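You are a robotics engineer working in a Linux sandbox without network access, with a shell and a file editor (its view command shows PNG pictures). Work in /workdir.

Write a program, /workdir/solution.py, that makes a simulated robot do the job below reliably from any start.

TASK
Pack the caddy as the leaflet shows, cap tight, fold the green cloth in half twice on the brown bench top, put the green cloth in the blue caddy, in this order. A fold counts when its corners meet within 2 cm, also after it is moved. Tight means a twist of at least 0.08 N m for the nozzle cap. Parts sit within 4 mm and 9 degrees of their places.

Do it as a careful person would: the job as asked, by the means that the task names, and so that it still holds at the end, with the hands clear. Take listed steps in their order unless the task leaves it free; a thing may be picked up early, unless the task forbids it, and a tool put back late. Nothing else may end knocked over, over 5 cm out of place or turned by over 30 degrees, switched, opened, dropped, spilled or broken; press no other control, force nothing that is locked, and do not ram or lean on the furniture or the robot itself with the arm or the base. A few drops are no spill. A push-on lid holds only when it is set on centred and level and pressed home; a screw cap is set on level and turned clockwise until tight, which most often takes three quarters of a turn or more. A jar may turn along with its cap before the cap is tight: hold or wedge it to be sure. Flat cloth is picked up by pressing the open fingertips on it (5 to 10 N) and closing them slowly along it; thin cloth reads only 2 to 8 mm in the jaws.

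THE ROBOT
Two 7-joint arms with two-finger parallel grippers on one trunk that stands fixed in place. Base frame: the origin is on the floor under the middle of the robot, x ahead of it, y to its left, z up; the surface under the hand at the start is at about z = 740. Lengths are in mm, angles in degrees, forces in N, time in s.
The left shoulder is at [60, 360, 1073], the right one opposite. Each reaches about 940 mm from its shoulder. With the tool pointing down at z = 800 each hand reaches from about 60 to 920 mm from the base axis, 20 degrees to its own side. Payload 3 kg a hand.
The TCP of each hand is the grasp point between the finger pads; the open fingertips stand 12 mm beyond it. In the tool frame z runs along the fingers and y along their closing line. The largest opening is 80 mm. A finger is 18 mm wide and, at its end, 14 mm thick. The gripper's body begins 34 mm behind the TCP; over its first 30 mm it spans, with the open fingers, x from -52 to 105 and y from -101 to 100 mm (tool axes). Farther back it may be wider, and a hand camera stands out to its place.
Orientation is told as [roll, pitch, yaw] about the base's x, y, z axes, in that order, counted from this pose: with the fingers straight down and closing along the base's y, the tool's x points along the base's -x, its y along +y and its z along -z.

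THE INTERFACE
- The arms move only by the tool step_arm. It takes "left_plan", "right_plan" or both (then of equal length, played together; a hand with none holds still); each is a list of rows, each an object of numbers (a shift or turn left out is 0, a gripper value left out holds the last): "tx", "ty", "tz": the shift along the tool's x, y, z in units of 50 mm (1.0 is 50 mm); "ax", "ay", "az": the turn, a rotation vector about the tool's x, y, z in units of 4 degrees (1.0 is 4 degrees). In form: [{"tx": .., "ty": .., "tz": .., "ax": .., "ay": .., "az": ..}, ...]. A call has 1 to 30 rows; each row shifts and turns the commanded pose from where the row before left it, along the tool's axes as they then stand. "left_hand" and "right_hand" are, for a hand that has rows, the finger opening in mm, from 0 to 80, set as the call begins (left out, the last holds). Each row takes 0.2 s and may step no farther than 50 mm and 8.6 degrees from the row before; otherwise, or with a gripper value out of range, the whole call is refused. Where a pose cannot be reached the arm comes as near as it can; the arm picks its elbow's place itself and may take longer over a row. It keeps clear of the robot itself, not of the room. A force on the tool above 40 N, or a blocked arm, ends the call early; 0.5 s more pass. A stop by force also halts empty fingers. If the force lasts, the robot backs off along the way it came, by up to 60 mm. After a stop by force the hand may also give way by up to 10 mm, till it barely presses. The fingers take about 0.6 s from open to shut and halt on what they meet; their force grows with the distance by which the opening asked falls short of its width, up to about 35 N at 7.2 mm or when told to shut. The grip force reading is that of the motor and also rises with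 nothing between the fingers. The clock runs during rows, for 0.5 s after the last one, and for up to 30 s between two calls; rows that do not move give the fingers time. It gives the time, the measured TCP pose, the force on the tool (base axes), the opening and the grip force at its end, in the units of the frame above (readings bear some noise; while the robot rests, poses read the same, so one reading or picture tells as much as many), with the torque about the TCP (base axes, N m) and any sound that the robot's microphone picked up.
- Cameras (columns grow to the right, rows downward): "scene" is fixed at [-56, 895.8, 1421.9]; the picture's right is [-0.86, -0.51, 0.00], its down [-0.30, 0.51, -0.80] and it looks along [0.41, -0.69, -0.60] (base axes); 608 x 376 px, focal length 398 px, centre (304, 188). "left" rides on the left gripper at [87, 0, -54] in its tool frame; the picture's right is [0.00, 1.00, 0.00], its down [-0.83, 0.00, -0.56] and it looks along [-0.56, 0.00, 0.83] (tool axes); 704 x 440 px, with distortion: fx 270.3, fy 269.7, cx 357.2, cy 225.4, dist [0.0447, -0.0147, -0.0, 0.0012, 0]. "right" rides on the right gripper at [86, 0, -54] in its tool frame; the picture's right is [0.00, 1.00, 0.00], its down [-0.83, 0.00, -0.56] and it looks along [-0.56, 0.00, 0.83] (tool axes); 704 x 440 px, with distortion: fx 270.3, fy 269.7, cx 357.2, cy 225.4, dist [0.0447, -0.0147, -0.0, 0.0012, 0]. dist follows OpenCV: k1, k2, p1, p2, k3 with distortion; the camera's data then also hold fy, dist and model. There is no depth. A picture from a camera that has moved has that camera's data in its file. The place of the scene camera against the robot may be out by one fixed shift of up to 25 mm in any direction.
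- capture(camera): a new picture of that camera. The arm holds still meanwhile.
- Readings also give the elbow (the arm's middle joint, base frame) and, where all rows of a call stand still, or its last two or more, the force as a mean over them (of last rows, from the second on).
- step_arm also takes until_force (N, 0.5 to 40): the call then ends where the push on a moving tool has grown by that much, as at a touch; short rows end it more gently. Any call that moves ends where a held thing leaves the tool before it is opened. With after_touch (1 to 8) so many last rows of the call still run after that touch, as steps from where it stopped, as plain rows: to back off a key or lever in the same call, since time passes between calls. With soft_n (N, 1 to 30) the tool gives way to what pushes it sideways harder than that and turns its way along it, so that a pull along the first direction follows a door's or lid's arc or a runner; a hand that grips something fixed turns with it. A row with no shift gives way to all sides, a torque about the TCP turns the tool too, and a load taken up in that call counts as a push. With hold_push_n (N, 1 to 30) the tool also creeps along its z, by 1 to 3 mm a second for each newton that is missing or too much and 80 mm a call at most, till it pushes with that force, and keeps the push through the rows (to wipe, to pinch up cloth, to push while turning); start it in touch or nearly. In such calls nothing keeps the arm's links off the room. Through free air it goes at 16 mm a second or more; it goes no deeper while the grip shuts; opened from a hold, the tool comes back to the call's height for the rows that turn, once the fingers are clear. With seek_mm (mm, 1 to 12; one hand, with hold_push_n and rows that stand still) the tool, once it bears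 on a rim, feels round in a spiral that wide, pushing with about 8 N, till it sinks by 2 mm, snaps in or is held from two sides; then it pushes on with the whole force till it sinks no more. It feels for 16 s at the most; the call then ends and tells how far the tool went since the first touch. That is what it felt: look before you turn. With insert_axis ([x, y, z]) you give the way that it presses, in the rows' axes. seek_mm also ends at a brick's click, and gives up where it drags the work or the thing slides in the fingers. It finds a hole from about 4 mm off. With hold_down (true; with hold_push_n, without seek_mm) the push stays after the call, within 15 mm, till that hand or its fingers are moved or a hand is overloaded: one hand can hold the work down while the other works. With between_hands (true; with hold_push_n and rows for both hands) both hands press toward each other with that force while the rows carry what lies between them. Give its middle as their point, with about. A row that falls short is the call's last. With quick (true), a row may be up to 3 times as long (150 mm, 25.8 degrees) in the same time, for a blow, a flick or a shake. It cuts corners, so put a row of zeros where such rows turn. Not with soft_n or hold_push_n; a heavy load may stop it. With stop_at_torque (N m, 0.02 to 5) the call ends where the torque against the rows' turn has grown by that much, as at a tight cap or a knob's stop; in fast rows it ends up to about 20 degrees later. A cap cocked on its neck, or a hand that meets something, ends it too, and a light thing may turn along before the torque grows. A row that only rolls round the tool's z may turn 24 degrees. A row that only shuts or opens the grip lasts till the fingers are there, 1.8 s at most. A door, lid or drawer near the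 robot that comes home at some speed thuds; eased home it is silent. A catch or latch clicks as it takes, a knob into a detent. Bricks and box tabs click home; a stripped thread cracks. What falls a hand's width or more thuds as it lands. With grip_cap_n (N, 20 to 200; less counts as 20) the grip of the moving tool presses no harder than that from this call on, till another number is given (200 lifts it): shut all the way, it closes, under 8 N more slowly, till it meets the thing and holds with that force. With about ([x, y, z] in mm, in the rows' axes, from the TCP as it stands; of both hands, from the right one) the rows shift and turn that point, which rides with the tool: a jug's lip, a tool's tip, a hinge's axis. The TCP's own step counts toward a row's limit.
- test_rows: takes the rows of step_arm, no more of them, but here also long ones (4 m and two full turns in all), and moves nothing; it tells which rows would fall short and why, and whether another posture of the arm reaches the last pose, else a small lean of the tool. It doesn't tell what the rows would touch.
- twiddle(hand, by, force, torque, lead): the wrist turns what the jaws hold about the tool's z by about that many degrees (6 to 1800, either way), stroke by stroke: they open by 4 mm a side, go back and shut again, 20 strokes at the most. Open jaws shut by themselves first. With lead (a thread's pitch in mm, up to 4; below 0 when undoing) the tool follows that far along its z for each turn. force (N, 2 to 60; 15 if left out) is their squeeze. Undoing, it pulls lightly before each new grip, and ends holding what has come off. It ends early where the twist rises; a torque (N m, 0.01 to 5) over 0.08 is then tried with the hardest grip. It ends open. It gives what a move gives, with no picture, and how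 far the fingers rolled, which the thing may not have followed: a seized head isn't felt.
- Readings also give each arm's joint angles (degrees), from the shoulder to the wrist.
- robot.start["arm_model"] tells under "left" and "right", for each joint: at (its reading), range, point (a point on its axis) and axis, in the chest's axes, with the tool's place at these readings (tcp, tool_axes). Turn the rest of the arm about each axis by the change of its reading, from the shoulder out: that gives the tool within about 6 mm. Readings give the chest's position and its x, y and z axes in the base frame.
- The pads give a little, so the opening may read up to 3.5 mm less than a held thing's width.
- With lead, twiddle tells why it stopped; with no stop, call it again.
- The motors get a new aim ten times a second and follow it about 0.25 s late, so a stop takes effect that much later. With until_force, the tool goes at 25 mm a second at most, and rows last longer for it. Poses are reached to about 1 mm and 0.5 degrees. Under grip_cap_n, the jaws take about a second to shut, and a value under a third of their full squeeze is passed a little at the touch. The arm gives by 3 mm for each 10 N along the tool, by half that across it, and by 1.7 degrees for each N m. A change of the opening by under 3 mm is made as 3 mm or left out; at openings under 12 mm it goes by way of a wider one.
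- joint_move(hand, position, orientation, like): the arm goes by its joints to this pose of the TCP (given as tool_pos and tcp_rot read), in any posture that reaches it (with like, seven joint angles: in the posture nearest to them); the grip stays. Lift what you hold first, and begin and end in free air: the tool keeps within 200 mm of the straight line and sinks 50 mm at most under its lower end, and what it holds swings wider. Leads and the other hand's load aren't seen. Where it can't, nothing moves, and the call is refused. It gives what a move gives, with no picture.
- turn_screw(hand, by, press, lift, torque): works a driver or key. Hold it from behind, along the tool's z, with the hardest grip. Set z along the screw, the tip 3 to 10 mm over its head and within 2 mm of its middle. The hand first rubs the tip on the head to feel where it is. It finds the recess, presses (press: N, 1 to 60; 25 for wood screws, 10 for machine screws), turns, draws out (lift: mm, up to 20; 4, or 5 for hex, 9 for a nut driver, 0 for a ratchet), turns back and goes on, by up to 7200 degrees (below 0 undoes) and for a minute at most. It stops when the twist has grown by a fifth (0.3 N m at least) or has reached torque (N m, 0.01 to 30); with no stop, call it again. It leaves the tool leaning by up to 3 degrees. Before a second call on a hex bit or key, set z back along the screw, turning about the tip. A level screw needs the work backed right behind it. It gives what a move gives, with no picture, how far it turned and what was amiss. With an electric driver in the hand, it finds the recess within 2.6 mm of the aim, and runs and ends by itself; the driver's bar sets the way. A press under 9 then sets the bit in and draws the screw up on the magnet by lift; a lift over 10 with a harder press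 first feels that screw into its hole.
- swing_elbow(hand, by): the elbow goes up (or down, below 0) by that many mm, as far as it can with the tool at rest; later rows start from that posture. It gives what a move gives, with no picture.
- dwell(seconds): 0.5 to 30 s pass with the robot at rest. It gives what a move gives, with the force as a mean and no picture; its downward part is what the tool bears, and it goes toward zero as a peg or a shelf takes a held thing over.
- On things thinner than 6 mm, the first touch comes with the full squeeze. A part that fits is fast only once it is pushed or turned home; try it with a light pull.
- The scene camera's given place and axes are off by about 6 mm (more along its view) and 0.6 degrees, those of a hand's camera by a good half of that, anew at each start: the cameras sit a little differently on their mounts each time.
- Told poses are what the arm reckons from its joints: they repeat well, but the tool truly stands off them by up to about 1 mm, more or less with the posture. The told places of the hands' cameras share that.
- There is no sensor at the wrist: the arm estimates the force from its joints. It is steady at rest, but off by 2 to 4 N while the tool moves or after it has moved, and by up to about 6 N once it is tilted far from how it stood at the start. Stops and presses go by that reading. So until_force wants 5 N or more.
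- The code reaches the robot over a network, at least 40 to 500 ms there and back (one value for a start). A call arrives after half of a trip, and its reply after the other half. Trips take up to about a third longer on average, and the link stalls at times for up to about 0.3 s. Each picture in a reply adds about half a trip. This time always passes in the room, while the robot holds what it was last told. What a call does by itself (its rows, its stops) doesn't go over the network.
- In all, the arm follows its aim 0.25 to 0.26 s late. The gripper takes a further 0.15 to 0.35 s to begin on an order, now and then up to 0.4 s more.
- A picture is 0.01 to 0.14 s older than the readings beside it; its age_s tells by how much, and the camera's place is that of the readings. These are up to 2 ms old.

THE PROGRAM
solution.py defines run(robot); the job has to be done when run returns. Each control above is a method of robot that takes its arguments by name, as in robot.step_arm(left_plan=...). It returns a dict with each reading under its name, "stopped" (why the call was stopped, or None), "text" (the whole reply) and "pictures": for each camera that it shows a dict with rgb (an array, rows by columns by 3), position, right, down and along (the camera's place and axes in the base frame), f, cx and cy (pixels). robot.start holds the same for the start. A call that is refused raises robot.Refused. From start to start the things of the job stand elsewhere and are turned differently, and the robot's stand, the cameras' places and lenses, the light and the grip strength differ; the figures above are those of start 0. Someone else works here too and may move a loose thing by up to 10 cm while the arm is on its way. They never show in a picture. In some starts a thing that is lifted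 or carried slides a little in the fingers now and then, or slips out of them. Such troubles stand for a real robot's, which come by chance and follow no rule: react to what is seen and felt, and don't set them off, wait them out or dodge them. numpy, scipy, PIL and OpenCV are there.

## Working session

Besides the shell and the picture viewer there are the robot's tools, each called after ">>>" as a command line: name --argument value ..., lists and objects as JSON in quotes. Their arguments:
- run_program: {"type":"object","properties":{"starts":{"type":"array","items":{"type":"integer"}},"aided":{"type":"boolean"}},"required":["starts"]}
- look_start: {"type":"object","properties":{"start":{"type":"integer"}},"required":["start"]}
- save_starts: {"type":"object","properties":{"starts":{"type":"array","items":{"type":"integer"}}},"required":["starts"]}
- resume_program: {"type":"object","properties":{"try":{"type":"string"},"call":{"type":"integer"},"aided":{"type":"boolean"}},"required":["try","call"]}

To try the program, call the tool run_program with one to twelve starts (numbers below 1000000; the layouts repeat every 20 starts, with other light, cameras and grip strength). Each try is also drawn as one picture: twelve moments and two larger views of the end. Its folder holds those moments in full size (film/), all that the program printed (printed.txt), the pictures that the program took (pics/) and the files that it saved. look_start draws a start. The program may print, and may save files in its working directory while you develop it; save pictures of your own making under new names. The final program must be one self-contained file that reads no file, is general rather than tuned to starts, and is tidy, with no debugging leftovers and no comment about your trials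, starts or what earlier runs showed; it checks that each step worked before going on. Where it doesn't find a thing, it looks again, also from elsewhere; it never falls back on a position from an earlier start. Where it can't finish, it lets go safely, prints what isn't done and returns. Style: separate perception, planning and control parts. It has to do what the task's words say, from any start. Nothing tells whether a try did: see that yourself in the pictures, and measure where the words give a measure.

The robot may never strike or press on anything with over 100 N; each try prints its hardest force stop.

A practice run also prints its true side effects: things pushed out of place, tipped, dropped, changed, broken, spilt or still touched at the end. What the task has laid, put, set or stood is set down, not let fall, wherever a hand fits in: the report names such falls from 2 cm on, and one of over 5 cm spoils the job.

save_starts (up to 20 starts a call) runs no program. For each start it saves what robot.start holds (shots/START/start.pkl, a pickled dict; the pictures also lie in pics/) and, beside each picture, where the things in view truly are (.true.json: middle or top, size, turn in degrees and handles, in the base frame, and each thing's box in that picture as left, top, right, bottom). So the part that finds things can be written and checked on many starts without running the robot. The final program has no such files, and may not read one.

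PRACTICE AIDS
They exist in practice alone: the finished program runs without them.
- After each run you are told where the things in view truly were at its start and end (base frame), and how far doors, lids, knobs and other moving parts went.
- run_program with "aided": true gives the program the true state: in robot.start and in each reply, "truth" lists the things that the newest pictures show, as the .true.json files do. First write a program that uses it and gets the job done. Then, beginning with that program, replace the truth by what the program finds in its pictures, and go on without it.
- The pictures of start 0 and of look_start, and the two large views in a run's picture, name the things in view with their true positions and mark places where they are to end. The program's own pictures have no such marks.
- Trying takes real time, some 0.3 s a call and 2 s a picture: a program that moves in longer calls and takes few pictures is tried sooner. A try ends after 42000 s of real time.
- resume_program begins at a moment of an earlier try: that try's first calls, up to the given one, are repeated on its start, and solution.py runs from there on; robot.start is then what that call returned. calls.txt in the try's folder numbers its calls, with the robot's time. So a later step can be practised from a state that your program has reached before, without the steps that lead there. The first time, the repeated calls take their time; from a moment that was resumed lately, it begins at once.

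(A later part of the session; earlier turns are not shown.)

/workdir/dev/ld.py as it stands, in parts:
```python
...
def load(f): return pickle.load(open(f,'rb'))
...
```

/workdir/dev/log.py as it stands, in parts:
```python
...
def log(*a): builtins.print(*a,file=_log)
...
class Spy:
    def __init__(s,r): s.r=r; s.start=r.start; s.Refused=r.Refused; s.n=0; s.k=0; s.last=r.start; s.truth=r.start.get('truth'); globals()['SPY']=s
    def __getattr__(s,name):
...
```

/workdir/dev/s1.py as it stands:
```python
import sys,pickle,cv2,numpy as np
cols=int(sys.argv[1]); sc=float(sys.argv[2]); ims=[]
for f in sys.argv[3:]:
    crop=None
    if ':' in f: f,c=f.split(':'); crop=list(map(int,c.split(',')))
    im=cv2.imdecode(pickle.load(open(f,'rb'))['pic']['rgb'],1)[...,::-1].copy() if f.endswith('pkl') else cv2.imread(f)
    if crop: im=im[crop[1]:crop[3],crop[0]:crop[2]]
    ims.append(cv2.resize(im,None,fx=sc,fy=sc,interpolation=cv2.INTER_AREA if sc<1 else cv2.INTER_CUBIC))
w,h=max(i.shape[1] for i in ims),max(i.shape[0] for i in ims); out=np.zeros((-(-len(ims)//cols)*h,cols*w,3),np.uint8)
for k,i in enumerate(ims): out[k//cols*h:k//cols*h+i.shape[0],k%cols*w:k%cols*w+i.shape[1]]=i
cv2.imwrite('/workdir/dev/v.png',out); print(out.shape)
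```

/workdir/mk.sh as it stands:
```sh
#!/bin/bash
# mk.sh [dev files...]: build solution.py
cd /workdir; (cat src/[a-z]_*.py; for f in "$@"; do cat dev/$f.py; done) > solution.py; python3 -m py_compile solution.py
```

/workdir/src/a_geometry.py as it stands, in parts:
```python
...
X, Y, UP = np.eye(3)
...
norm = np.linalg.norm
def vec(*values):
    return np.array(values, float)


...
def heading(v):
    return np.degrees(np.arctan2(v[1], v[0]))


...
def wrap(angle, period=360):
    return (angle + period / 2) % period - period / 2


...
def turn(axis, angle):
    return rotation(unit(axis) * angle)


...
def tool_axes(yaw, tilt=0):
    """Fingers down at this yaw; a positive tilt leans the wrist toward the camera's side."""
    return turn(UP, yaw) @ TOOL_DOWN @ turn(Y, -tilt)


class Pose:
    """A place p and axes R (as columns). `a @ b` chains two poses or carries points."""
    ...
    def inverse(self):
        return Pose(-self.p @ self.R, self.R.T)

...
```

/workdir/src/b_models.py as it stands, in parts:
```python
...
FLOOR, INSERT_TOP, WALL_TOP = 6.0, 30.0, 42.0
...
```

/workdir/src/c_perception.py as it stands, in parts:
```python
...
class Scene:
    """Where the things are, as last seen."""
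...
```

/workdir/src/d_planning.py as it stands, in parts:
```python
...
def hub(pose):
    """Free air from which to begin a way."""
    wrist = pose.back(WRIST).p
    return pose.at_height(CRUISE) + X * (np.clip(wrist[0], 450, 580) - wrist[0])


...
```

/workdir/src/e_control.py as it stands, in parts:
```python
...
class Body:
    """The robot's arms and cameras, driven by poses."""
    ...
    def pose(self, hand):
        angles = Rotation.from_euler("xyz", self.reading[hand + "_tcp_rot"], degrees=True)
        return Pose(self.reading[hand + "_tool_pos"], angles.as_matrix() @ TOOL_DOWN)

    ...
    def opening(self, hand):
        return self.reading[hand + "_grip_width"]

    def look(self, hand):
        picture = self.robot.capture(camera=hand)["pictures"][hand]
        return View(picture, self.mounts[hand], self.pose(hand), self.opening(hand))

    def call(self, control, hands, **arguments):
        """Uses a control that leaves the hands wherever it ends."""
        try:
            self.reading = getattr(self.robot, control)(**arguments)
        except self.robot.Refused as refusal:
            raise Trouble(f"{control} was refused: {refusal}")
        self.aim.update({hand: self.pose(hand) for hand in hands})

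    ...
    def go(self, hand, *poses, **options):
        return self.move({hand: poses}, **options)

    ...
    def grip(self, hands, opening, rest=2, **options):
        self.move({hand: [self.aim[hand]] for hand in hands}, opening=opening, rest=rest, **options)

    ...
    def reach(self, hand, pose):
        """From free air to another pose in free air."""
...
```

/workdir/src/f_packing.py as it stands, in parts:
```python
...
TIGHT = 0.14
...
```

View /workdir/dev/v.png

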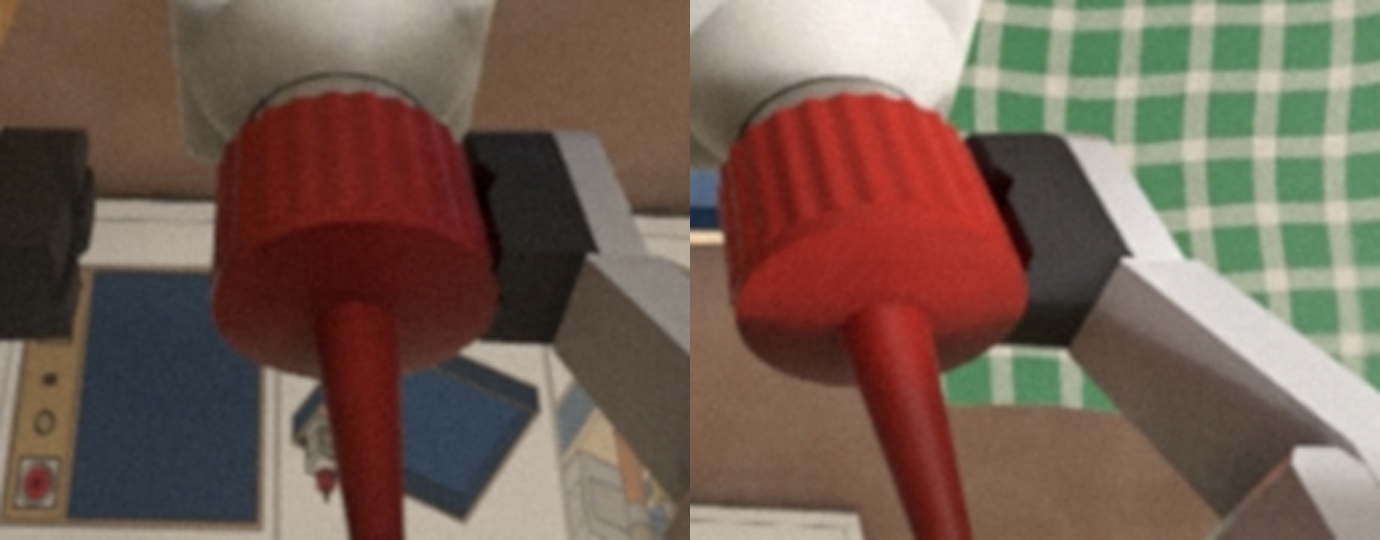

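```bash
cd /workdir && ls shots | head -30 | tr '\n' ' ' && python3 - <<'EOF'
import re
s=open('dev/log.py').read()
s=s.replace("s.r=r; s.start=r.start;","s.r=r; s.start=dict(r.start); s.start.setdefault('arm_model',pickle.load(open('/workdir/shots/0/start.pkl','rb'))['arm_model']);")
s+='''def restore(run,k,body,scene):
    d=pickle.load(open('/workdir/runs/%s/v%03d.pkl'%(run,k),'rb')); body.mounts[d['cam']]=Pose(*d['mount']); scene.poses.update({n:Pose(*v) for n,v in d['scene'].items()})
def truths(*names): log('TRUTH',[(t['name'],t.get('centre'),t.get('yaw'),t.get('tilt')) for t in SPY.truth or [] if any(n in t['name'] for n in names)])
'''
open('dev/log.py','w').write(s)
EOF
cat > dev/x2.py <<'EOF'
def _run(robot):
    b=Body(robot); s=Scene(); restore('037_start216',13,b,s)
    b.look('right'); truths('bottle','cap','caddy')
    spot=s.poses['caddy']@vec(-40,100,FLOOR)
    T=Pose(spot+UP*12,tool_axes(-40))
    b.reach('left',hub(T)); b.go('left',T+UP*20,opening=0,length=30); b.look('left')
    b.go('left',T+UP*-3,length=3,until_force=5)
    b.go('left',b.aim['left'],rest=4,hold_push_n=12,hold_down=True)
    b.look('right'); truths('bottle','cap','caddy')
    b.call('twiddle',['right'],hand='right',by=900,force=20,torque=TIGHT,lead=3); log(b.reading['text'])
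    b.look('right'); truths('bottle','cap','caddy')
    b.grip(['right'],80)
    b.look('right'); truths('bottle','cap','caddy'); log(b.reading['text'])
EOF
./mk.sh log x2
```

```text
0 1 10 11 12 13 14 15 16 17 18 19 2 3 4 5 6 7 8 9 
```

>>> resume_program --try "037_start216" --call 56 --aided true

```text
start 216: the program ran to its end; ended at 184 s after 5 calls; force stops 1, the hardest at 40 N; side effects: wk nozzle is still touched; picture: runs/038_start216/film.png
truly, at the start (base frame, mm): square bottle middle [673.0, -192.0, 795.0], turned -25.0 degrees; round brush middle [503.0, -320.0, 808.0], turned -90.0 degrees; flat pencil middle [457.0, -320.0, 806.0], turned -90.0 degrees; clamp pad middle [613.0, -337.0, 770.0], turned -174.0 degrees; clamp pad middle [517.0, -368.0, 770.0], turned -24.0 degrees; nozzle cap middle [698.0, -265.0, 755.0], turned 116.0 degrees; green cloth middle [539.0, 328.0, 741.0], its own corners [[309.0, 459.0, 741.0], [362.0, 141.0, 741.0], [759.0, 202.0, 741.0], [707.0, 520.0, 741.0]], 100% lying open; brown bench top top [645.0, 85.0, 740.0], turned -90.0 degrees; blue caddy top [470.0, -75.0, 746.0], turned -90.0 degrees; tip block middle [612.0, -441.0, 760.0], turned -90.0 degrees; blue caddy middle [470.0, -110.0, 761.0], turned -90.0 degrees; clamp screw middle [637.0, 598.0, 831.0], turned -90.0 degrees; green rib middle [421.0, -422.0, 761.0], turned -90.0 degrees; root block middle [628.0, -515.0, 757.0], turned -90.0 degrees; black rib middle [416.0, -459.0, 761.0], turned -90.0 degrees; upright c-clamp middle [621.0, 598.0, 793.0], turned -90.0 degrees
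truly, at the end (base frame, mm): square bottle middle [563.0, -223.0, 803.0], turned -94.0 degrees; round brush middle [503.0, -320.0, 808.0], turned -90.0 degrees; clamp pad middle [613.0, -337.0, 770.0], turned -174.0 degrees; clamp pad middle [517.0, -368.0, 770.0], turned -24.0 degrees; nozzle cap middle [564.0, -229.0, 864.0], turned -24.0 degrees; green cloth middle [539.0, 328.0, 741.0], its own corners [[309.0, 459.0, 741.0], [362.0, 141.0, 741.0], [759.0, 202.0, 741.0], [707.0, 520.0, 741.0]], 100% lying open; brown bench top top [645.0, 85.0, 740.0], turned -90.0 degrees; blue caddy top [480.0, -68.0, 746.0], turned -94.0 degrees; blue caddy middle [478.0, -103.0, 761.0], turned -94.0 degrees; tip block middle [612.0, -441.0, 760.0], turned -90.0 degrees; green rib middle [421.0, -422.0, 761.0], turned -90.0 degrees; black rib middle [416.0, -459.0, 761.0], turned -90.0 degrees; root block middle [628.0, -515.0, 757.0], turned -90.0 degrees; red rib middle [426.0, -496.0, 761.0], turned -90.0 degrees; leaflet middle [868.0, -83.0, 873.0], turned -89.0 degrees; hinge bracket middle [598.0, -570.0, 754.0], turned -90.0 degrees
CRASH se Trouble(stopped)
<run_path>.Trouble: stopped in row 8 (left hand): the force on the tool passed its limit at 40 N (the readings are from after the stop); the commanded pose is now the measured one
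```

```bash
cd /workdir && cut -c1-260 runs/038_start216/log.txt | head -12; python3 dev/s1.py 2 1 runs/038_start216/v000.pkl $(ls runs/038_start216/film/*.png | tail -1)
```

```text
   #1 pic v000 look
TRUTH [('square bottle', [563.0, -223.0, 803.0], -95.0, 6), ('nozzle cap', [565.0, -229.0, 864.0], -24.0, 6), ('blue caddy', None, -94.0, None), ('blue caddy', [478.0, -103.0, 761.0], -94.0, 0)]
   #2 step_ t178(544) enter  l [450.6, -10.1, 1049.9] [0.1, 0.2, -40.0] F[-2.1, -0.2, -1.2] w80.0 q[23, 0, 21, 122, 0, 58, 3] 
   #3 step_ t181(552)   l [431.7, -9.5, 777.8] [0.1, 0.3, -39.9] F[-1.0, -0.7, -0.9] w0.0 q[29, 29, 14, 130, -17, 23, 17] 
   #4 pic v001 look
   #5 step_ t184(565)  {'until_force': 5} l [431.6, -9.7, 758.4] [0.0, 0.2, -39.9] F[-0.9, 0.6, -0.2] w0.0 q[30, 32, 12, 130, -18, 20, 18] ['stopped in row 8 (left hand): the force on the tool passed its limit at 40 N (the readings are from after the stop); th
Traceback (most recent call last):
  File "solution.py", line 1507, in run
    try: _run(Spy(robot))
         ~~~~^^^^^^^^^^^^
  File "solution.py", line 1518, in _run
    b.go('left',T+UP*-3,length=3,until_force=5)
(440, 1408, 3)
```

View /workdir/dev/v.png

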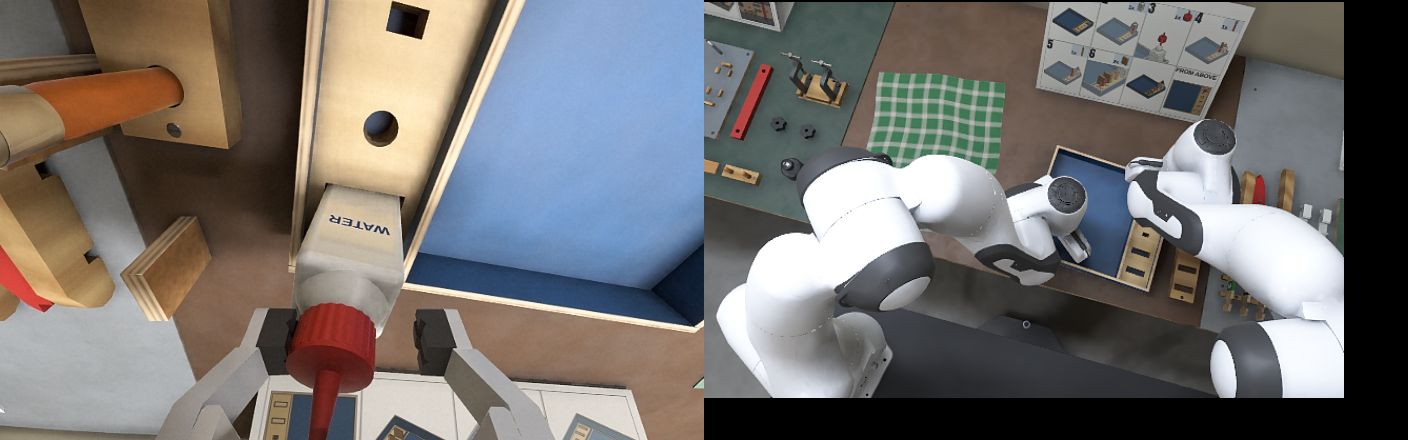

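```bash
cd /workdir && cat > dev/x2.py <<'EOF'
def _run(robot):
    b=Body(robot); s=Scene(); restore('037_start216',13,b,s)
    def chk(m):
        b.look('right'); log(m); truths('bottle','cap','caddy')
    spot=s.poses['caddy']@vec(-20,100,FLOOR)
    T=Pose(spot+UP*12,tool_axes(-40))
    b.reach('left',hub(T)); b.go('left',T+UP*20,T+UP*3,opening=0,length=20)
    b.go('left',T+UP*-4,length=0.6,until_force=5)
    b.go('left',b.aim['left'],rest=4,hold_push_n=15,hold_down=True)
    chk('held')
    T0=b.aim['right']
    b.go('right',T0@Pose(R=turn(UP,-20)),T0,angle=4); chk('wiggled')
    b.grip(['right'],56); chk('opened 56')
    b.grip(['right'],66); chk('opened 66')
    b.grip(['right'],80); chk('opened 80')
EOF
./mk.sh log x2; grep 'aim_at' runs/037_start212/log.txt | tail -4; grep -B1 'refine_grasp' runs/037_start212/log.txt | tail -12 | cut -c1-120
```

```text
   #70 pic v017 step>insert>aim_at>bring>look
   #120 pic v032 step>insert>aim_at>bring>look
   #127 pic v033 step>insert>aim_at>bring>look
   #134 pic v034 step>insert>aim_at>bring>look
--
   #120 pic v032 step>insert>aim_at>bring>look
refine_grasp d [-3.9  0.   2.8] rot [-0.1  4.5  0. ] q0.48 err [-0.7 -0.5 -2.4] true [464.0, -218.0, 852.0] yaw -90.0 ti
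--
   #127 pic v033 step>insert>aim_at>bring>look
refine_grasp d [-0.   0.4 -4.3] rot [-0.2  1.8  0. ] q0.52 err [ 0.3 -0.6 -2.4] true [463.0, -219.0, 856.0] yaw -90.0 ti
--
   #134 pic v034 step>insert>aim_at>bring>look
refine_grasp d [ 1.4 -0.  -1. ] rot [ 0.   0.8 -0. ] q0.57 err [ 1.3 -0.8 -1.8] true [463.0, -219.0, 857.0] yaw -90.0 ti
--
   #141 pic v035 recover>set_down>bring>look
refine_grasp d [-0.5  0.1 -0.6] rot [-0.1 -0.1  0. ] q0.79 err [ 0.3 -1.1 -1.5] true [458.0, -319.0, 852.0] yaw -93.0 ti
```

>>> resume_program --try "037_start216" --call 56 --aided true

```text
start 216: the program ran to its end; ended at 197 s after 13 calls; force stops 0; side effects: wk caddy is still touched; wk nozzle is still touched; picture: runs/039_start216/film.png
truly, at the start (base frame, mm): square bottle middle [673.0, -192.0, 795.0], turned -25.0 degrees; round brush middle [503.0, -320.0, 808.0], turned -90.0 degrees; flat pencil middle [457.0, -320.0, 806.0], turned -90.0 degrees; clamp pad middle [613.0, -337.0, 770.0], turned -174.0 degrees; clamp pad middle [517.0, -368.0, 770.0], turned -24.0 degrees; nozzle cap middle [698.0, -265.0, 755.0], turned 116.0 degrees; green cloth middle [539.0, 328.0, 741.0], its own corners [[309.0, 459.0, 741.0], [362.0, 141.0, 741.0], [759.0, 202.0, 741.0], [707.0, 520.0, 741.0]], 100% lying open; brown bench top top [645.0, 85.0, 740.0], turned -90.0 degrees; blue caddy top [470.0, -75.0, 746.0], turned -90.0 degrees; tip block middle [612.0, -441.0, 760.0], turned -90.0 degrees; blue caddy middle [470.0, -110.0, 761.0], turned -90.0 degrees; clamp screw middle [637.0, 598.0, 831.0], turned -90.0 degrees; green rib middle [421.0, -422.0, 761.0], turned -90.0 degrees; root block middle [628.0, -515.0, 757.0], turned -90.0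 degrees; black rib middle [416.0, -459.0, 761.0], turned -90.0 degrees; upright c-clamp middle [621.0, 598.0, 793.0], turned -90.0 degrees
truly, at the end (base frame, mm): square bottle middle [564.0, -230.0, 807.0], turned -94.0 degrees; round brush middle [503.0, -320.0, 808.0], turned -90.0 degrees; clamp pad middle [613.0, -337.0, 770.0], turned -174.0 degrees; clamp pad middle [517.0, -368.0, 770.0], turned -24.0 degrees; nozzle cap middle [566.0, -241.0, 867.0], turned -23.0 degrees; green cloth middle [539.0, 328.0, 741.0], its own corners [[309.0, 459.0, 741.0], [362.0, 141.0, 741.0], [759.0, 202.0, 741.0], [707.0, 520.0, 741.0]], 100% lying open; brown bench top top [645.0, 85.0, 740.0], turned -90.0 degrees; blue caddy top [481.0, -71.0, 746.0], turned -94.0 degrees; blue caddy middle [479.0, -105.0, 761.0], turned -94.0 degrees; tip block middle [612.0, -441.0, 760.0], turned -90.0 degrees; green rib middle [421.0, -422.0, 761.0], turned -90.0 degrees; black rib middle [416.0, -459.0, 761.0], turned -90.0 degrees; root block middle [628.0, -515.0, 757.0], turned -90.0 degrees; leaflet middle [868.0, -83.0, 873.0], turned -89.0 degrees; red rib middle [426.0, -496.0, 761.0], turned -90.0 degrees; hinge bracket middle [598.0, -570.0, 754.0], turned -90.0 degrees
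```

```bash
cd /workdir && grep -v ' pic v' runs/039_start216/log.txt | sed -E 's/ q\[[-0-9, ]*\]//; s/\(.blue caddy., None[^)]*\)//' | cut -c1-230
```

```text
   #1 step_ t179(217) enter  l [451.7, -9.1, 1050.5] [-0.1, 0.0, -39.7] F[-1.5, 0.4, -1.2] w80.0 
   #2 step_ t183(228)   l [450.7, -10.4, 760.7] [-0.1, 0.0, -39.9] F[-2.1, -0.4, -0.6] w0.0 
   #3 step_ t185(233)  {'until_force': 5} l [451.6, -9.5, 758.3] [-0.1, 0.1, -39.9] F[-1.6, -0.4, -0.1] w0.0 ["stopped in row 8 (left hand): the force on the tool changed by as much as was asked; the commanded pose now lies on the
   #4 step_ t187(238)  {'hold_push_n': 15} l [451.7, -9.7, 758.2] [0.0, 0.0, -39.9] F[-6.2, 4.0, 14.6] w0.0 
held
TRUTH [('square bottle', [563.0, -224.0, 803.0], -94.0, 5), ('nozzle cap', [564.0, -229.0, 864.0], -24.0, 5), , ('blue caddy', [478.0, -103.0, 761.0], -94.0, 0)]
   #6 step_ t190(249)   r [563.0, -219.7, 852.7] [0.2, 0.0, 7.4] F[-0.3, -1.2, -0.2] w46.4 
wiggled
TRUTH [('square bottle', [563.0, -223.0, 803.0], -95.0, 5), ('nozzle cap', [564.0, -229.0, 864.0], -24.0, 5), , ('blue caddy', [478.0, -103.0, 761.0], -94.0, 0)]
   #8 step_ t192(257) grip  r [563.1, -219.6, 853.0] [0.2, 0.4, 7.5] F[0.2, 0.5, -0.1] w56.0 
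opened 56
TRUTH [('square bottle', [563.0, -226.0, 805.0], -94.0, 8), ('nozzle cap', [565.0, -234.0, 865.0], -23.0, 8), , ('blue caddy', [478.0, -103.0, 761.0], -94.0, 0)]
   #10 step_ t194(264) grip  r [562.9, -217.5, 853.1] [0.1, 0.3, 7.6] F[0.3, 2.1, 2.4] w65.4 
opened 66
TRUTH [('square bottle', [564.0, -227.0, 806.0], -94.0, 10), ('nozzle cap', [565.0, -237.0, 866.0], -23.0, 10), , ('blue caddy', [478.0, -103.0, 761.0], -94.0, 0)]
   #12 step_ t196(276) grip  r [562.6, -215.0, 854.0] [0.0, 0.4, 7.6] F[-0.8, 2.0, 4.3] w79.0 
opened 80
TRUTH [('square bottle', [564.0, -230.0, 807.0], -94.0, 11), ('nozzle cap', [566.0, -241.0, 867.0], -23.0, 11), , ('blue caddy', [479.0, -105.0, 761.0], -94.0, 0)]
```

```bash
cd /workdir && cat > dev/x2.py <<'EOF'
def _run(robot):
    b=Body(robot); s=Scene(); restore('037_start216',13,b,s)
    def capst():
        b.look('right'); t=[t for t in SPY.truth if t['name']=='nozzle cap'][0]; return norm((t['centre']-b.pose('right').p)[:2]),t['yaw'],t['tilt']
    T0=b.aim['right']; out=[]
    for k in range(40):
        b.go('right',T0@Pose(R=turn(UP,k*1.0)))
        b.grip(['right'],0,rest=2); w=b.opening('right')
        b.grip(['right'],46,rest=1); c=capst()
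        log('SW %d w%.1f off%.1f yaw %s tilt %s handyaw %.1f'%(k,w,*c,b.reading['right_tcp_rot'][2]))
        if c[0]>5: break
EOF
./mk.sh log x2
```

```text
(no output)
```

>>> resume_program --try "037_start216" --call 55 --aided true

```text
start 216: the program ran to its end; ended at 114 s after 4 calls; force stops 0; side effects: wk nozzle is still touched; picture: runs/040_start216/film.png
truly, at the start (base frame, mm): square bottle middle [673.0, -192.0, 795.0], turned -25.0 degrees; round brush middle [503.0, -320.0, 808.0], turned -90.0 degrees; flat pencil middle [457.0, -320.0, 806.0], turned -90.0 degrees; clamp pad middle [613.0, -337.0, 770.0], turned -174.0 degrees; clamp pad middle [517.0, -368.0, 770.0], turned -24.0 degrees; nozzle cap middle [698.0, -265.0, 755.0], turned 116.0 degrees; green cloth middle [539.0, 328.0, 741.0], its own corners [[309.0, 459.0, 741.0], [362.0, 141.0, 741.0], [759.0, 202.0, 741.0], [707.0, 520.0, 741.0]], 100% lying open; brown bench top top [645.0, 85.0, 740.0], turned -90.0 degrees; blue caddy top [470.0, -75.0, 746.0], turned -90.0 degrees; tip block middle [612.0, -441.0, 760.0], turned -90.0 degrees; blue caddy middle [470.0, -110.0, 761.0], turned -90.0 degrees; clamp screw middle [637.0, 598.0, 831.0], turned -90.0 degrees; green rib middle [421.0, -422.0, 761.0], turned -90.0 degrees; root block middle [628.0, -515.0, 757.0], turned -90.0 degrees; black rib middle [416.0, -459.0, 761.0], turned -90.0 degrees; upright c-clamp middle [621.0, 598.0, 793.0], turned -90.0 degrees
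truly, at the end (base frame, mm): square bottle middle [563.0, -217.0, 802.0], turned -90.0 degrees; round brush middle [503.0, -320.0, 808.0], turned -90.0 degrees; flat pencil middle [457.0, -320.0, 806.0], turned -90.0 degrees; clamp pad middle [613.0, -337.0, 770.0], turned -174.0 degrees; clamp pad middle [517.0, -368.0, 770.0], turned -24.0 degrees; nozzle cap middle [563.0, -212.0, 869.0], turned -31.0 degrees; green cloth middle [539.0, 328.0, 741.0], its own corners [[309.0, 459.0, 741.0], [362.0, 141.0, 741.0], [759.0, 202.0, 741.0], [707.0, 520.0, 741.0]], 100% lying open; brown bench top top [645.0, 85.0, 740.0], turned -90.0 degrees; blue caddy top [470.0, -75.0, 746.0], turned -90.0 degrees; blue caddy middle [470.0, -110.0, 761.0], turned -90.0 degrees; tip block middle [612.0, -441.0, 760.0], turned -90.0 degrees; green rib middle [421.0, -422.0, 761.0], turned -90.0 degrees; clamp screw middle [637.0, 598.0, 831.0], turned -90.0 degrees; black rib middle [416.0, -459.0, 761.0], turned -90.0 degrees; upright c-clamp middle [621.0, 598.0, 793.0], turned -90.0 degrees; clamp screw middle [637.0, 673.0, 831.0], turned -90.0 degrees
```

```bash
cd /workdir && grep '^SW' runs/$(ls runs | tail -1)/log.txt | awk '{printf "%s %s %s y%s h%s | ", $2,$3,$4,$6,$10}'
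```

```text
0 w29.2 off8.8 y-31.0 h-0.2 | 
```

```bash
cd /workdir && cat > dev/x2.py <<'EOF'
def _run(robot):
    b=Body(robot); s=Scene(); restore('037_start216',13,b,s)
    def capst():
        b.look('right'); t=[t for t in SPY.truth if t['name']=='nozzle cap'][0]; return abs((b.pose('right').inverse()@np.array(t['centre']))[1]),t['yaw'],t['tilt']
    T0=b.aim['right']
    def test(name,T,w=0,**kw):
        b.go('right',T,length=5,angle=5)
        b.grip(['right'],w,rest=3,**kw); w=b.opening('right'); f=b.reading['right_finger_force']
        b.grip(['right'],46,rest=1); c=capst()
        log('SW %s w%.1f f%.0f off%.1f yaw %s tilt %s'%(name,w,f,*c)); return c[0]>5
    tests=[('x+5',T0@Pose(X*5.5),0,{}),('x-5',T0@Pose(X*-5.5),0,{}),('tilt25',T0@Pose(R=turn(Y,25)),0,{}),('tilt-25',T0@Pose(R=turn(Y,-25)),0,{}),
           ('up4',T0+UP*4,0,{}),('w28',T0,28,{}),('cap20',T0,0,dict(grip_cap_n=20)),('ctl',T0,0,dict(grip_cap_n=200)),('ctl',T0,0,{})]
    tests+=[('ph%d'%k,T0@Pose(R=turn(UP,k)),0,{}) for k in range(2,31,2)]
    for n,T,w,kw in tests:
        if test(n,T,w,**kw): break
    else: return
    T=b.aim['right']
    if not test('again',T): return
    for n,way in (('down',[T+UP*-5]),('tilt',[T@Pose(R=turn(Y,30)),T@Pose(R=turn(Y,-30))])):
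        b.grip(['right'],34); b.go('right',*way,T,length=2,angle=4); b.grip(['right'],46,rest=1); c=capst(); log('SW free',n,c)
        if c[0]<4: return
EOF
./mk.sh log x2
```

```text
(no output)
```

>>> resume_program --try "037_start216" --call 55 --aided true

```text
start 216: the program ran to its end; ended at 135 s after 17 calls; force stops 0; side effects: none; picture: runs/041_start216/film.png
truly, at the start (base frame, mm): square bottle middle [673.0, -192.0, 795.0], turned -25.0 degrees; round brush middle [503.0, -320.0, 808.0], turned -90.0 degrees; flat pencil middle [457.0, -320.0, 806.0], turned -90.0 degrees; clamp pad middle [613.0, -337.0, 770.0], turned -174.0 degrees; clamp pad middle [517.0, -368.0, 770.0], turned -24.0 degrees; nozzle cap middle [698.0, -265.0, 755.0], turned 116.0 degrees; green cloth middle [539.0, 328.0, 741.0], its own corners [[309.0, 459.0, 741.0], [362.0, 141.0, 741.0], [759.0, 202.0, 741.0], [707.0, 520.0, 741.0]], 100% lying open; brown bench top top [645.0, 85.0, 740.0], turned -90.0 degrees; blue caddy top [470.0, -75.0, 746.0], turned -90.0 degrees; tip block middle [612.0, -441.0, 760.0], turned -90.0 degrees; blue caddy middle [470.0, -110.0, 761.0], turned -90.0 degrees; clamp screw middle [637.0, 598.0, 831.0], turned -90.0 degrees; green rib middle [421.0, -422.0, 761.0], turned -90.0 degrees; root block middle [628.0, -515.0, 757.0], turned -90.0 degrees; black rib middle [416.0, -459.0, 761.0], turned -90.0 degrees; upright c-clamp middle [621.0, 598.0, 793.0], turned -90.0 degrees
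truly, at the end (base frame, mm): square bottle middle [551.0, -223.0, 801.0], turned -91.0 degrees; round brush middle [503.0, -320.0, 808.0], turned -90.0 degrees; flat pencil middle [457.0, -320.0, 806.0], turned -90.0 degrees; clamp pad middle [613.0, -337.0, 770.0], turned -174.0 degrees; clamp pad middle [517.0, -368.0, 770.0], turned -24.0 degrees; nozzle cap middle [551.0, -223.0, 868.0], turned -30.0 degrees; green cloth middle [539.0, 328.0, 741.0], its own corners [[309.0, 459.0, 741.0], [362.0, 141.0, 741.0], [759.0, 202.0, 741.0], [707.0, 520.0, 741.0]], 100% lying open; brown bench top top [645.0, 85.0, 740.0], turned -90.0 degrees; blue caddy top [463.0, -74.0, 746.0], turned -92.0 degrees; blue caddy middle [462.0, -109.0, 761.0], turned -92.0 degrees; tip block middle [612.0, -441.0, 760.0], turned -90.0 degrees; green rib middle [421.0, -422.0, 761.0], turned -90.0 degrees; clamp screw middle [637.0, 598.0, 831.0], turned -90.0 degrees; black rib middle [416.0, -459.0, 761.0], turned -90.0 degrees; upright c-clamp middle [621.0, 598.0, 793.0], turned -90.0 degrees; clamp screw middle [637.0, 673.0, 831.0], turned -90.0 degrees
```

```bash
cd /workdir && grep '^SW' runs/$(ls runs | tail -1)/log.txt | cut -c4-
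```

```text
x+5 w29.2 f36 off8.6 yaw -31.0 tilt 4
again w29.2 f37 off8.2 yaw -31.0 tilt 4
free down (np.float64(8.432224564838208), -31.0, 4)
free tilt (np.float64(2.553729083277716), -30.0, 0)
```

```bash
cd /workdir && cat > dev/x2.py <<'EOF'
def _run(robot):
    b=Body(robot); s=Scene(); restore('037_start216',13,b,s)
    def cap():
        return [t for t in SPY.truth if t['name']=='nozzle cap'][0]
    def capst():
        b.look('right'); t=cap(); return abs((b.pose('right').inverse()@np.array(t['centre']))[1]),t['yaw'],t['tilt']
    T=Pose(s.poses['caddy']@vec(-20,100,FLOOR+12),tool_axes(-40))
    b.reach('left',hub(T)); b.go('left',T+UP*20,T+UP*3,opening=0,length=20)
    b.go('left',T+UP*-4,length=0.6,until_force=5)
    b.go('left',b.aim['left'],rest=4,hold_push_n=15,hold_down=True)
    T0=b.aim['right']; capst()
    def test(name,D,w=0,**kw):
        t=cap(); T=Pose(vec(t['centre'][0]+1,t['centre'][1],T0.p[2]),turn(UP,t['yaw']+31)@T0.R); C=T; T=T@D
        b.go('right',T,length=5,angle=5)
        b.grip(['right'],w,rest=3,**kw); w=b.opening('right'); f=b.reading['right_finger_force']
        b.grip(['right'],46,rest=1); c=capst()
        log('SW %s w%.1f f%.0f off%.1f yaw %s tilt %s'%(name,w,f,*c))
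        for a in (12,-12,25,-25,35,-35):
            if c[0]<5: return True
            b.go('right',C@Pose(R=turn(Y,a)),C,length=2,angle=4); c=capst(); log('SW    rock',a,round(c[0],1))
    R=lambda ax,a:Pose(R=turn(ax,a))
    tests=[('ctl',Pose(),0,{}),('tilt20',R(Y,20),0,{}),('tilt-20',R(Y,-20),0,{}),('tilt6',R(Y,6),0,{}),
           ('up4',Pose(UP*-4),0,{}),('down3',Pose(UP*3),0,{}),('w28',Pose(),28,{}),('cap20',Pose(),0,dict(grip_cap_n=20)),('ctl',Pose(),0,dict(grip_cap_n=200))]
    tests+=[('ph%d'%k,R(UP,k),0,{}) for k in (2,4,6,8,10,12,15,18,22,26,30,-2,-4)]
    for n,D,w,kw in tests:
        if not test(n,D,w,**kw): break
EOF
./mk.sh log x2
```

```text
(no output)
```

>>> resume_program --try "037_start216" --call 55 --aided true

```text
start 216: the program ran to its end; ended at 242 s after 105 calls; force stops 0; side effects: wk caddy is still touched; picture: runs/042_start216/film.png
truly, at the start (base frame, mm): square bottle middle [673.0, -192.0, 795.0], turned -25.0 degrees; round brush middle [503.0, -320.0, 808.0], turned -90.0 degrees; flat pencil middle [457.0, -320.0, 806.0], turned -90.0 degrees; clamp pad middle [613.0, -337.0, 770.0], turned -174.0 degrees; clamp pad middle [517.0, -368.0, 770.0], turned -24.0 degrees; nozzle cap middle [698.0, -265.0, 755.0], turned 116.0 degrees; green cloth middle [539.0, 328.0, 741.0], its own corners [[309.0, 459.0, 741.0], [362.0, 141.0, 741.0], [759.0, 202.0, 741.0], [707.0, 520.0, 741.0]], 100% lying open; brown bench top top [645.0, 85.0, 740.0], turned -90.0 degrees; blue caddy top [470.0, -75.0, 746.0], turned -90.0 degrees; tip block middle [612.0, -441.0, 760.0], turned -90.0 degrees; blue caddy middle [470.0, -110.0, 761.0], turned -90.0 degrees; clamp screw middle [637.0, 598.0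, 831.0], turned -90.0 degrees; green rib middle [421.0, -422.0, 761.0], turned -90.0 degrees; root block middle [628.0, -515.0, 757.0], turned -90.0 degrees; black rib middle [416.0, -459.0, 761.0], turned -90.0 degrees; upright c-clamp middle [621.0, 598.0, 793.0], turned -90.0 degrees
truly, at the end (base frame, mm): square bottle middle [559.0, -223.0, 801.0], turned -90.0 degrees; round brush middle [503.0, -320.0, 808.0], turned -90.0 degrees; flat pencil middle [457.0, -320.0, 806.0], turned -90.0 degrees; clamp pad middle [613.0, -337.0, 770.0], turned -174.0 degrees; clamp pad middle [517.0, -368.0, 770.0], turned -24.0 degrees; nozzle cap middle [559.0, -223.0, 868.0], turned -31.0 degrees; green cloth middle [539.0, 328.0, 741.0], its own corners [[309.0, 459.0, 741.0], [362.0, 141.0, 741.0], [759.0, 202.0, 741.0], [707.0, 520.0, 741.0]], 100% lying open; brown bench top top [645.0, 85.0, 740.0], turned -90.0 degrees; blue caddy top [469.0, -76.0, 746.0], turned -91.0 degrees; blue caddy middle [469.0, -111.0, 761.0], turned -91.0 degrees; tip block middle [612.0, -441.0, 760.0], turned -90.0 degrees; green rib middle [421.0, -422.0, 761.0], turned -90.0 degrees; black rib middle [416.0, -459.0, 761.0], turned -90.0 degrees; root block middle [628.0, -515.0, 757.0], turned -90.0 degrees; red rib middle [426.0, -496.0, 761.0], turned -90.0 degrees; leaflet middle [868.0, -83.0, 873.0], turned -89.0 degrees
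```

```bash
cd /workdir && grep '^SW' runs/$(ls runs | tail -1)/log.txt | cut -c4-
```

```text
ctl w29.6 f37 off0.1 yaw -31.0 tilt 0
tilt20 w29.6 f37 off0.2 yaw -31.0 tilt 0
tilt-20 w29.6 f37 off0.3 yaw -31.0 tilt 0
tilt6 w29.6 f37 off0.2 yaw -31.0 tilt 0
up4 w29.0 f37 off0.5 yaw -31.0 tilt 0
down3 w29.6 f37 off0.5 yaw -31.0 tilt 0
w28 w29.2 f18 off9.5 yaw -31.0 tilt 5
   rock 12 9.9
   rock -12 9.4
   rock 25 0.9
cap20 w29.6 f19 off0.5 yaw -31.0 tilt 0
ctl w29.6 f37 off0.2 yaw -31.0 tilt 0
ph2 w29.6 f37 off9.7 yaw -31.0 tilt 4
   rock 12 0.8
ph4 w29.6 f37 off0.3 yaw -31.0 tilt 0
ph6 w29.6 f37 off0.4 yaw -31.0 tilt 0
ph8 w29.2 f37 off0.6 yaw -31.0 tilt 0
ph10 w29.2 f37 off0.4 yaw -30.0 tilt 0
ph12 w29.0 f37 off9.6 yaw -30.0 tilt 4
   rock 12 0.4
ph15 w28.8 f37 off0.2 yaw -28.0 tilt 0
ph18 w28.8 f37 off0.3 yaw -28.0 tilt 0
ph22 w29.2 f37 off0.3 yaw -28.0 tilt 0
ph26 w29.6 f37 off0.9 yaw -28.0 tilt 0
ph30 w29.6 f37 off1.1 yaw -28.0 tilt 0
ph-2 w29.2 f36 off9.2 yaw -28.0 tilt 6
   rock 12 0.2
ph-4 w29.6 f37 off1.0 yaw -31.0 tilt 0
```

```bash
cd /workdir
cat > dev/x2.py <<'EOF'
def _run(robot):
    b=Body(robot); s=Scene(); restore('037_start216',13,b,s)
    def cap():
        return [t for t in SPY.truth if t['name']=='nozzle cap'][0]
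    def capst():
        b.look('right'); t=cap(); return abs((b.pose('right').inverse()@np.array(t['centre']))[1]),t['yaw'],t['tilt']
    T0=b.aim['right']; capst(); R=lambda ax,a:Pose(R=turn(ax,a))
    def test(name,D,w=0,**kw):
        t=cap(); T=Pose(vec(t['centre'][0]+1,t['centre'][1],T0.p[2]),turn(UP,t['yaw']+31)@T0.R); C=T; T=T@D
        b.go('right',T,length=5,angle=5)
        b.grip(['right'],w,rest=3,**kw); w=b.opening('right')
        b.grip(['right'],46,rest=1); c=capst()
        log('SW %s w%.1f off%.1f y%d'%(name,w,*c[:2]))
        for a in (25,-25,35,-35,0):
            if c[0]<5: return True
            b.go('right',T@Pose(R=turn(Y,a)),T,length=2,angle=4); c=capst(); log('SW    rock',a,round(c[0],1))
    for k in (0,1,2,-1,-2,12,13,11,0,2,-2,15,14,1,-1,0,12,2,-2,3,-3,16,0,1):
        if not test('t%d'%k,R(UP,k)@R(Y,22)): return
    t=cap(); c=vec(t['centre'][0]+1,t['centre'][1],T0.p[2]); mid=heading(c-b.arms['right'].shoulder)+45; tot=0
    for n in range(4):
        way=[Pose(c+UP*(-3*a/360),tool_axes(mid+130-a,-22)) for a in range(0,261,20)]
        b.go('right',Pose(c,tool_axes(mid,-22)),way[0],opening=46)
        b.grip(['right'],0,rest=2,grip_cap_n=20)
        try: b.go('right',*way[1:],angle=7 if n<2 else 3.4,stop_at_torque=0.13); st=False
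        except Trouble as e: st=True
        log('SW stroke',n,st,round(wrap(heading(way[0].R[:,1])-heading(b.pose('right').R[:,1])-180)+180),b.reading['right_wrist_torque'],b.reading['right_ft_force'],b.reading['stopped'])
        b.grip(['right'],46,rest=1); log('SW',capst(),[(t['centre'],t['yaw']) for t in SPY.truth if 'centre' in t and t['name'] in('nozzle cap','blue caddy','square bottle')]); c=c.copy(); c[2]=b.aim['right'].p[2]
        if st: break
    b.go('right',Pose(c,tool_axes(mid,-22)),Pose(c,tool_axes(0)))
    b.call('twiddle',['right'],hand='right',by=260,force=20,torque=0.1,lead=3); log('SW',b.reading['text'][-130:].replace('\n',' '),capst())
EOF
./mk.sh log x2
```

```text
(no output)
```

>>> resume_program --try "037_start216" --call 55 --aided true

```text
start 216: the program ran to its end; ended at 260 s after 105 calls; force stops 0; side effects: none; picture: runs/043_start216/film.png
truly, at the start (base frame, mm): square bottle middle [673.0, -192.0, 795.0], turned -25.0 degrees; round brush middle [503.0, -320.0, 808.0], turned -90.0 degrees; flat pencil middle [457.0, -320.0, 806.0], turned -90.0 degrees; clamp pad middle [613.0, -337.0, 770.0], turned -174.0 degrees; clamp pad middle [517.0, -368.0, 770.0], turned -24.0 degrees; nozzle cap middle [698.0, -265.0, 755.0], turned 116.0 degrees; green cloth middle [539.0, 328.0, 741.0], its own corners [[309.0, 459.0, 741.0], [362.0, 141.0, 741.0], [759.0, 202.0, 741.0], [707.0, 520.0, 741.0]], 100% lying open; brown bench top top [645.0, 85.0, 740.0], turned -90.0 degrees; blue caddy top [470.0, -75.0, 746.0], turned -90.0 degrees; tip block middle [612.0, -441.0, 760.0], turned -90.0 degrees; blue caddy middle [470.0, -110.0, 761.0], turned -90.0 degrees; clamp screw middle [637.0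, 598.0, 831.0], turned -90.0 degrees; green rib middle [421.0, -422.0, 761.0], turned -90.0 degrees; root block middle [628.0, -515.0, 757.0], turned -90.0 degrees; black rib middle [416.0, -459.0, 761.0], turned -90.0 degrees; upright c-clamp middle [621.0, 598.0, 793.0], turned -90.0 degrees
truly, at the end (base frame, mm): square bottle middle [563.0, -220.0, 801.0], turned -93.0 degrees; round brush middle [503.0, -320.0, 808.0], turned -90.0 degrees; flat pencil middle [457.0, -320.0, 806.0], turned -90.0 degrees; clamp pad middle [613.0, -337.0, 770.0], turned -174.0 degrees; clamp pad middle [517.0, -368.0, 770.0], turned -24.0 degrees; nozzle cap middle [563.0, -220.0, 865.0], turned -17.0 degrees; green cloth middle [539.0, 328.0, 741.0], its own corners [[309.0, 459.0, 741.0], [362.0, 141.0, 741.0], [759.0, 202.0, 741.0], [707.0, 520.0, 741.0]], 100% lying open; brown bench top top [645.0, 85.0, 740.0], turned -90.0 degrees; blue caddy top [470.0, -75.0, 746.0], turned -90.0 degrees; blue caddy middle [470.0, -110.0, 761.0], turned -90.0 degrees; tip block middle [612.0, -441.0, 760.0], turned -90.0 degrees; green rib middle [421.0, -422.0, 761.0], turned -90.0 degrees; clamp screw middle [637.0, 598.0, 831.0], turned -90.0 degrees; black rib middle [416.0, -459.0, 761.0], turned -90.0 degrees; upright c-clamp middle [621.0, 598.0, 793.0], turned -90.0 degrees; clamp screw middle [637.0, 673.0, 831.0], turned -90.0 degrees
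```

```bash
cd /workdir && L=runs/$(ls runs | tail -1)/log.txt; egrep '^SW (t[-0-9]|   )' $L | cut -c4- | tr '\n' '|'; echo; egrep '^SW' $L | egrep -v '^SW (t[-0-9]|   )' | cut -c4-300
```

```text
t0 w29.6 off0.3 y-31|t1 w29.6 off0.2 y-31|t2 w29.6 off1.3 y-31|t-1 w29.6 off0.4 y-31|t-2 w29.6 off0.5 y-31|t12 w29.0 off0.3 y-31|t13 w28.8 off0.3 y-31|t11 w29.2 off0.1 y-31|t0 w29.6 off0.4 y-31|t2 w29.6 off0.6 y-31|t-2 w29.6 off0.7 y-31|t15 w28.8 off0.8 y-31|t14 w28.8 off0.7 y-31|t1 w29.6 off0.0 y-31|t-1 w29.6 off0.2 y-31|t0 w29.6 off0.1 y-31|t12 w29.0 off0.0 y-31|t2 w29.6 off0.5 y-31|t-2 w29.6 off0.3 y-31|t3 w29.6 off0.2 y-31|t-3 w29.6 off0.2 y-31|t16 w28.6 off0.3 y-31|t0 w29.6 off0.1 y-31|t1 w29.6 off0.1 y-31|
stroke 0 True 86 [0.05, -0.32, 0.08] [-2.0, -2.0, 1.0] stopped in row 15 (right hand): the torque grew by the amount asked; the commanded pose is now the measured one
(np.float64(0.8754200202505444), -118.0, 0) [([563.0, -220.0, 801.0], -89.0), ([563.0, -220.0, 867.0], -118.0), ([470.0, -110.0, 761.0], -90.0)]
est position: [0.1, -0.0, 1072.9] chest axes: [[1.0, 0.0, 0.0], [0.0, 1.0, 0.0], [0.0, 0.0, 1.0]] fingers rolled: 260.0 strokes: 3 (np.float64(1.1357405908621558), -17.0, 0)
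```

```bash
cd /workdir
python3 - <<'EOF'
s=open('/workdir/dev/x2.py').read()
s=s[:s.index("    for k in (0,1,2,-1,-2,12")]
s+='''    for h,ks in ((5,(0,1,2,-1,-2,12,13,0,2,-2,1,-1,0,12,2,-2)),(0,(0,1,2,-1,-2,12,0,2))):
        for k in ks:
            if not test('h%d/%d'%(h,k),R(UP,k)@Pose(UP*-h)): return
'''
open('/workdir/dev/x2.py','w').write(s)
EOF
./mk.sh log x2
```

```text
(no output)
```

>>> resume_program --try "037_start216" --call 55 --aided true

```text
start 216: the program ran to its end; ended at 221 s after 99 calls; force stops 0; side effects: none; picture: runs/044_start216/film.png
truly, at the start (base frame, mm): square bottle middle [673.0, -192.0, 795.0], turned -25.0 degrees; round brush middle [503.0, -320.0, 808.0], turned -90.0 degrees; flat pencil middle [457.0, -320.0, 806.0], turned -90.0 degrees; clamp pad middle [613.0, -337.0, 770.0], turned -174.0 degrees; clamp pad middle [517.0, -368.0, 770.0], turned -24.0 degrees; nozzle cap middle [698.0, -265.0, 755.0], turned 116.0 degrees; green cloth middle [539.0, 328.0, 741.0], its own corners [[309.0, 459.0, 741.0], [362.0, 141.0, 741.0], [759.0, 202.0, 741.0], [707.0, 520.0, 741.0]], 100% lying open; brown bench top top [645.0, 85.0, 740.0], turned -90.0 degrees; blue caddy top [470.0, -75.0, 746.0], turned -90.0 degrees; tip block middle [612.0, -441.0, 760.0], turned -90.0 degrees; blue caddy middle [470.0, -110.0, 761.0], turned -90.0 degrees; clamp screw middle [637.0, 598.0, 831.0], turned -90.0 degrees; green rib middle [421.0, -422.0, 761.0], turned -90.0 degrees; root block middle [628.0, -515.0, 757.0], turned -90.0 degrees; black rib middle [416.0, -459.0, 761.0], turned -90.0 degrees; upright c-clamp middle [621.0, 598.0, 793.0], turned -90.0 degrees
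truly, at the end (base frame, mm): square bottle middle [562.0, -220.0, 801.0], turned -90.0 degrees; round brush middle [503.0, -320.0, 808.0], turned -90.0 degrees; flat pencil middle [457.0, -320.0, 806.0], turned -90.0 degrees; clamp pad middle [613.0, -337.0, 770.0], turned -174.0 degrees; clamp pad middle [517.0, -368.0, 770.0], turned -24.0 degrees; nozzle cap middle [562.0, -220.0, 868.0], turned -30.0 degrees; green cloth middle [539.0, 328.0, 741.0], its own corners [[309.0, 459.0, 741.0], [362.0, 141.0, 741.0], [759.0, 202.0, 741.0], [707.0, 520.0, 741.0]], 100% lying open; brown bench top top [645.0, 85.0, 740.0], turned -90.0 degrees; blue caddy top [470.0, -75.0, 746.0], turned -90.0 degrees; blue caddy middle [470.0, -110.0, 761.0], turned -90.0 degrees; tip block middle [612.0, -441.0, 760.0], turned -90.0 degrees; green rib middle [421.0, -422.0, 761.0], turned -90.0 degrees; clamp screw middle [637.0, 598.0, 831.0], turned -90.0 degrees; black rib middle [416.0, -459.0, 761.0], turned -90.0 degrees; upright c-clamp middle [621.0, 598.0, 793.0], turned -90.0 degrees; clamp screw middle [637.0, 673.0, 831.0], turned -90.0 degrees
```

```bash
cd /workdir && L=runs/$(ls runs | tail -1)/log.txt; egrep '^SW' $L | cut -c4- | tr '\n' '|'
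```

```text
h5/0 w28.8 off0.3 y-31|h5/1 w28.8 off0.3 y-31|h5/2 w28.8 off0.4 y-30|h5/-1 w28.8 off0.4 y-30|h5/-2 w28.8 off0.3 y-30|h5/12 w28.4 off0.2 y-30|h5/13 w28.4 off0.8 y-30|h5/0 w29.0 off0.1 y-30|h5/2 w29.0 off0.3 y-30|h5/-2 w28.8 off1.2 y-30|h5/1 w29.0 off0.9 y-30|h5/-1 w29.0 off0.2 y-30|h5/0 w29.0 off1.2 y-30|h5/12 w28.4 off0.1 y-30|h5/2 w29.0 off0.9 y-30|h5/-2 w28.8 off0.4 y-30|h0/0 w29.6 off0.1 y-30|h0/1 w29.6 off0.1 y-30|h0/2 w29.6 off0.1 y-30|h0/-1 w29.6 off0.1 y-30|h0/-2 w29.6 off0.2 y-30|h0/12 w29.0 off0.1 y-30|h0/0 w29.6 off1.2 y-30|h0/2 w29.6 off9.1 y-30|   rock 25 0.1|
```

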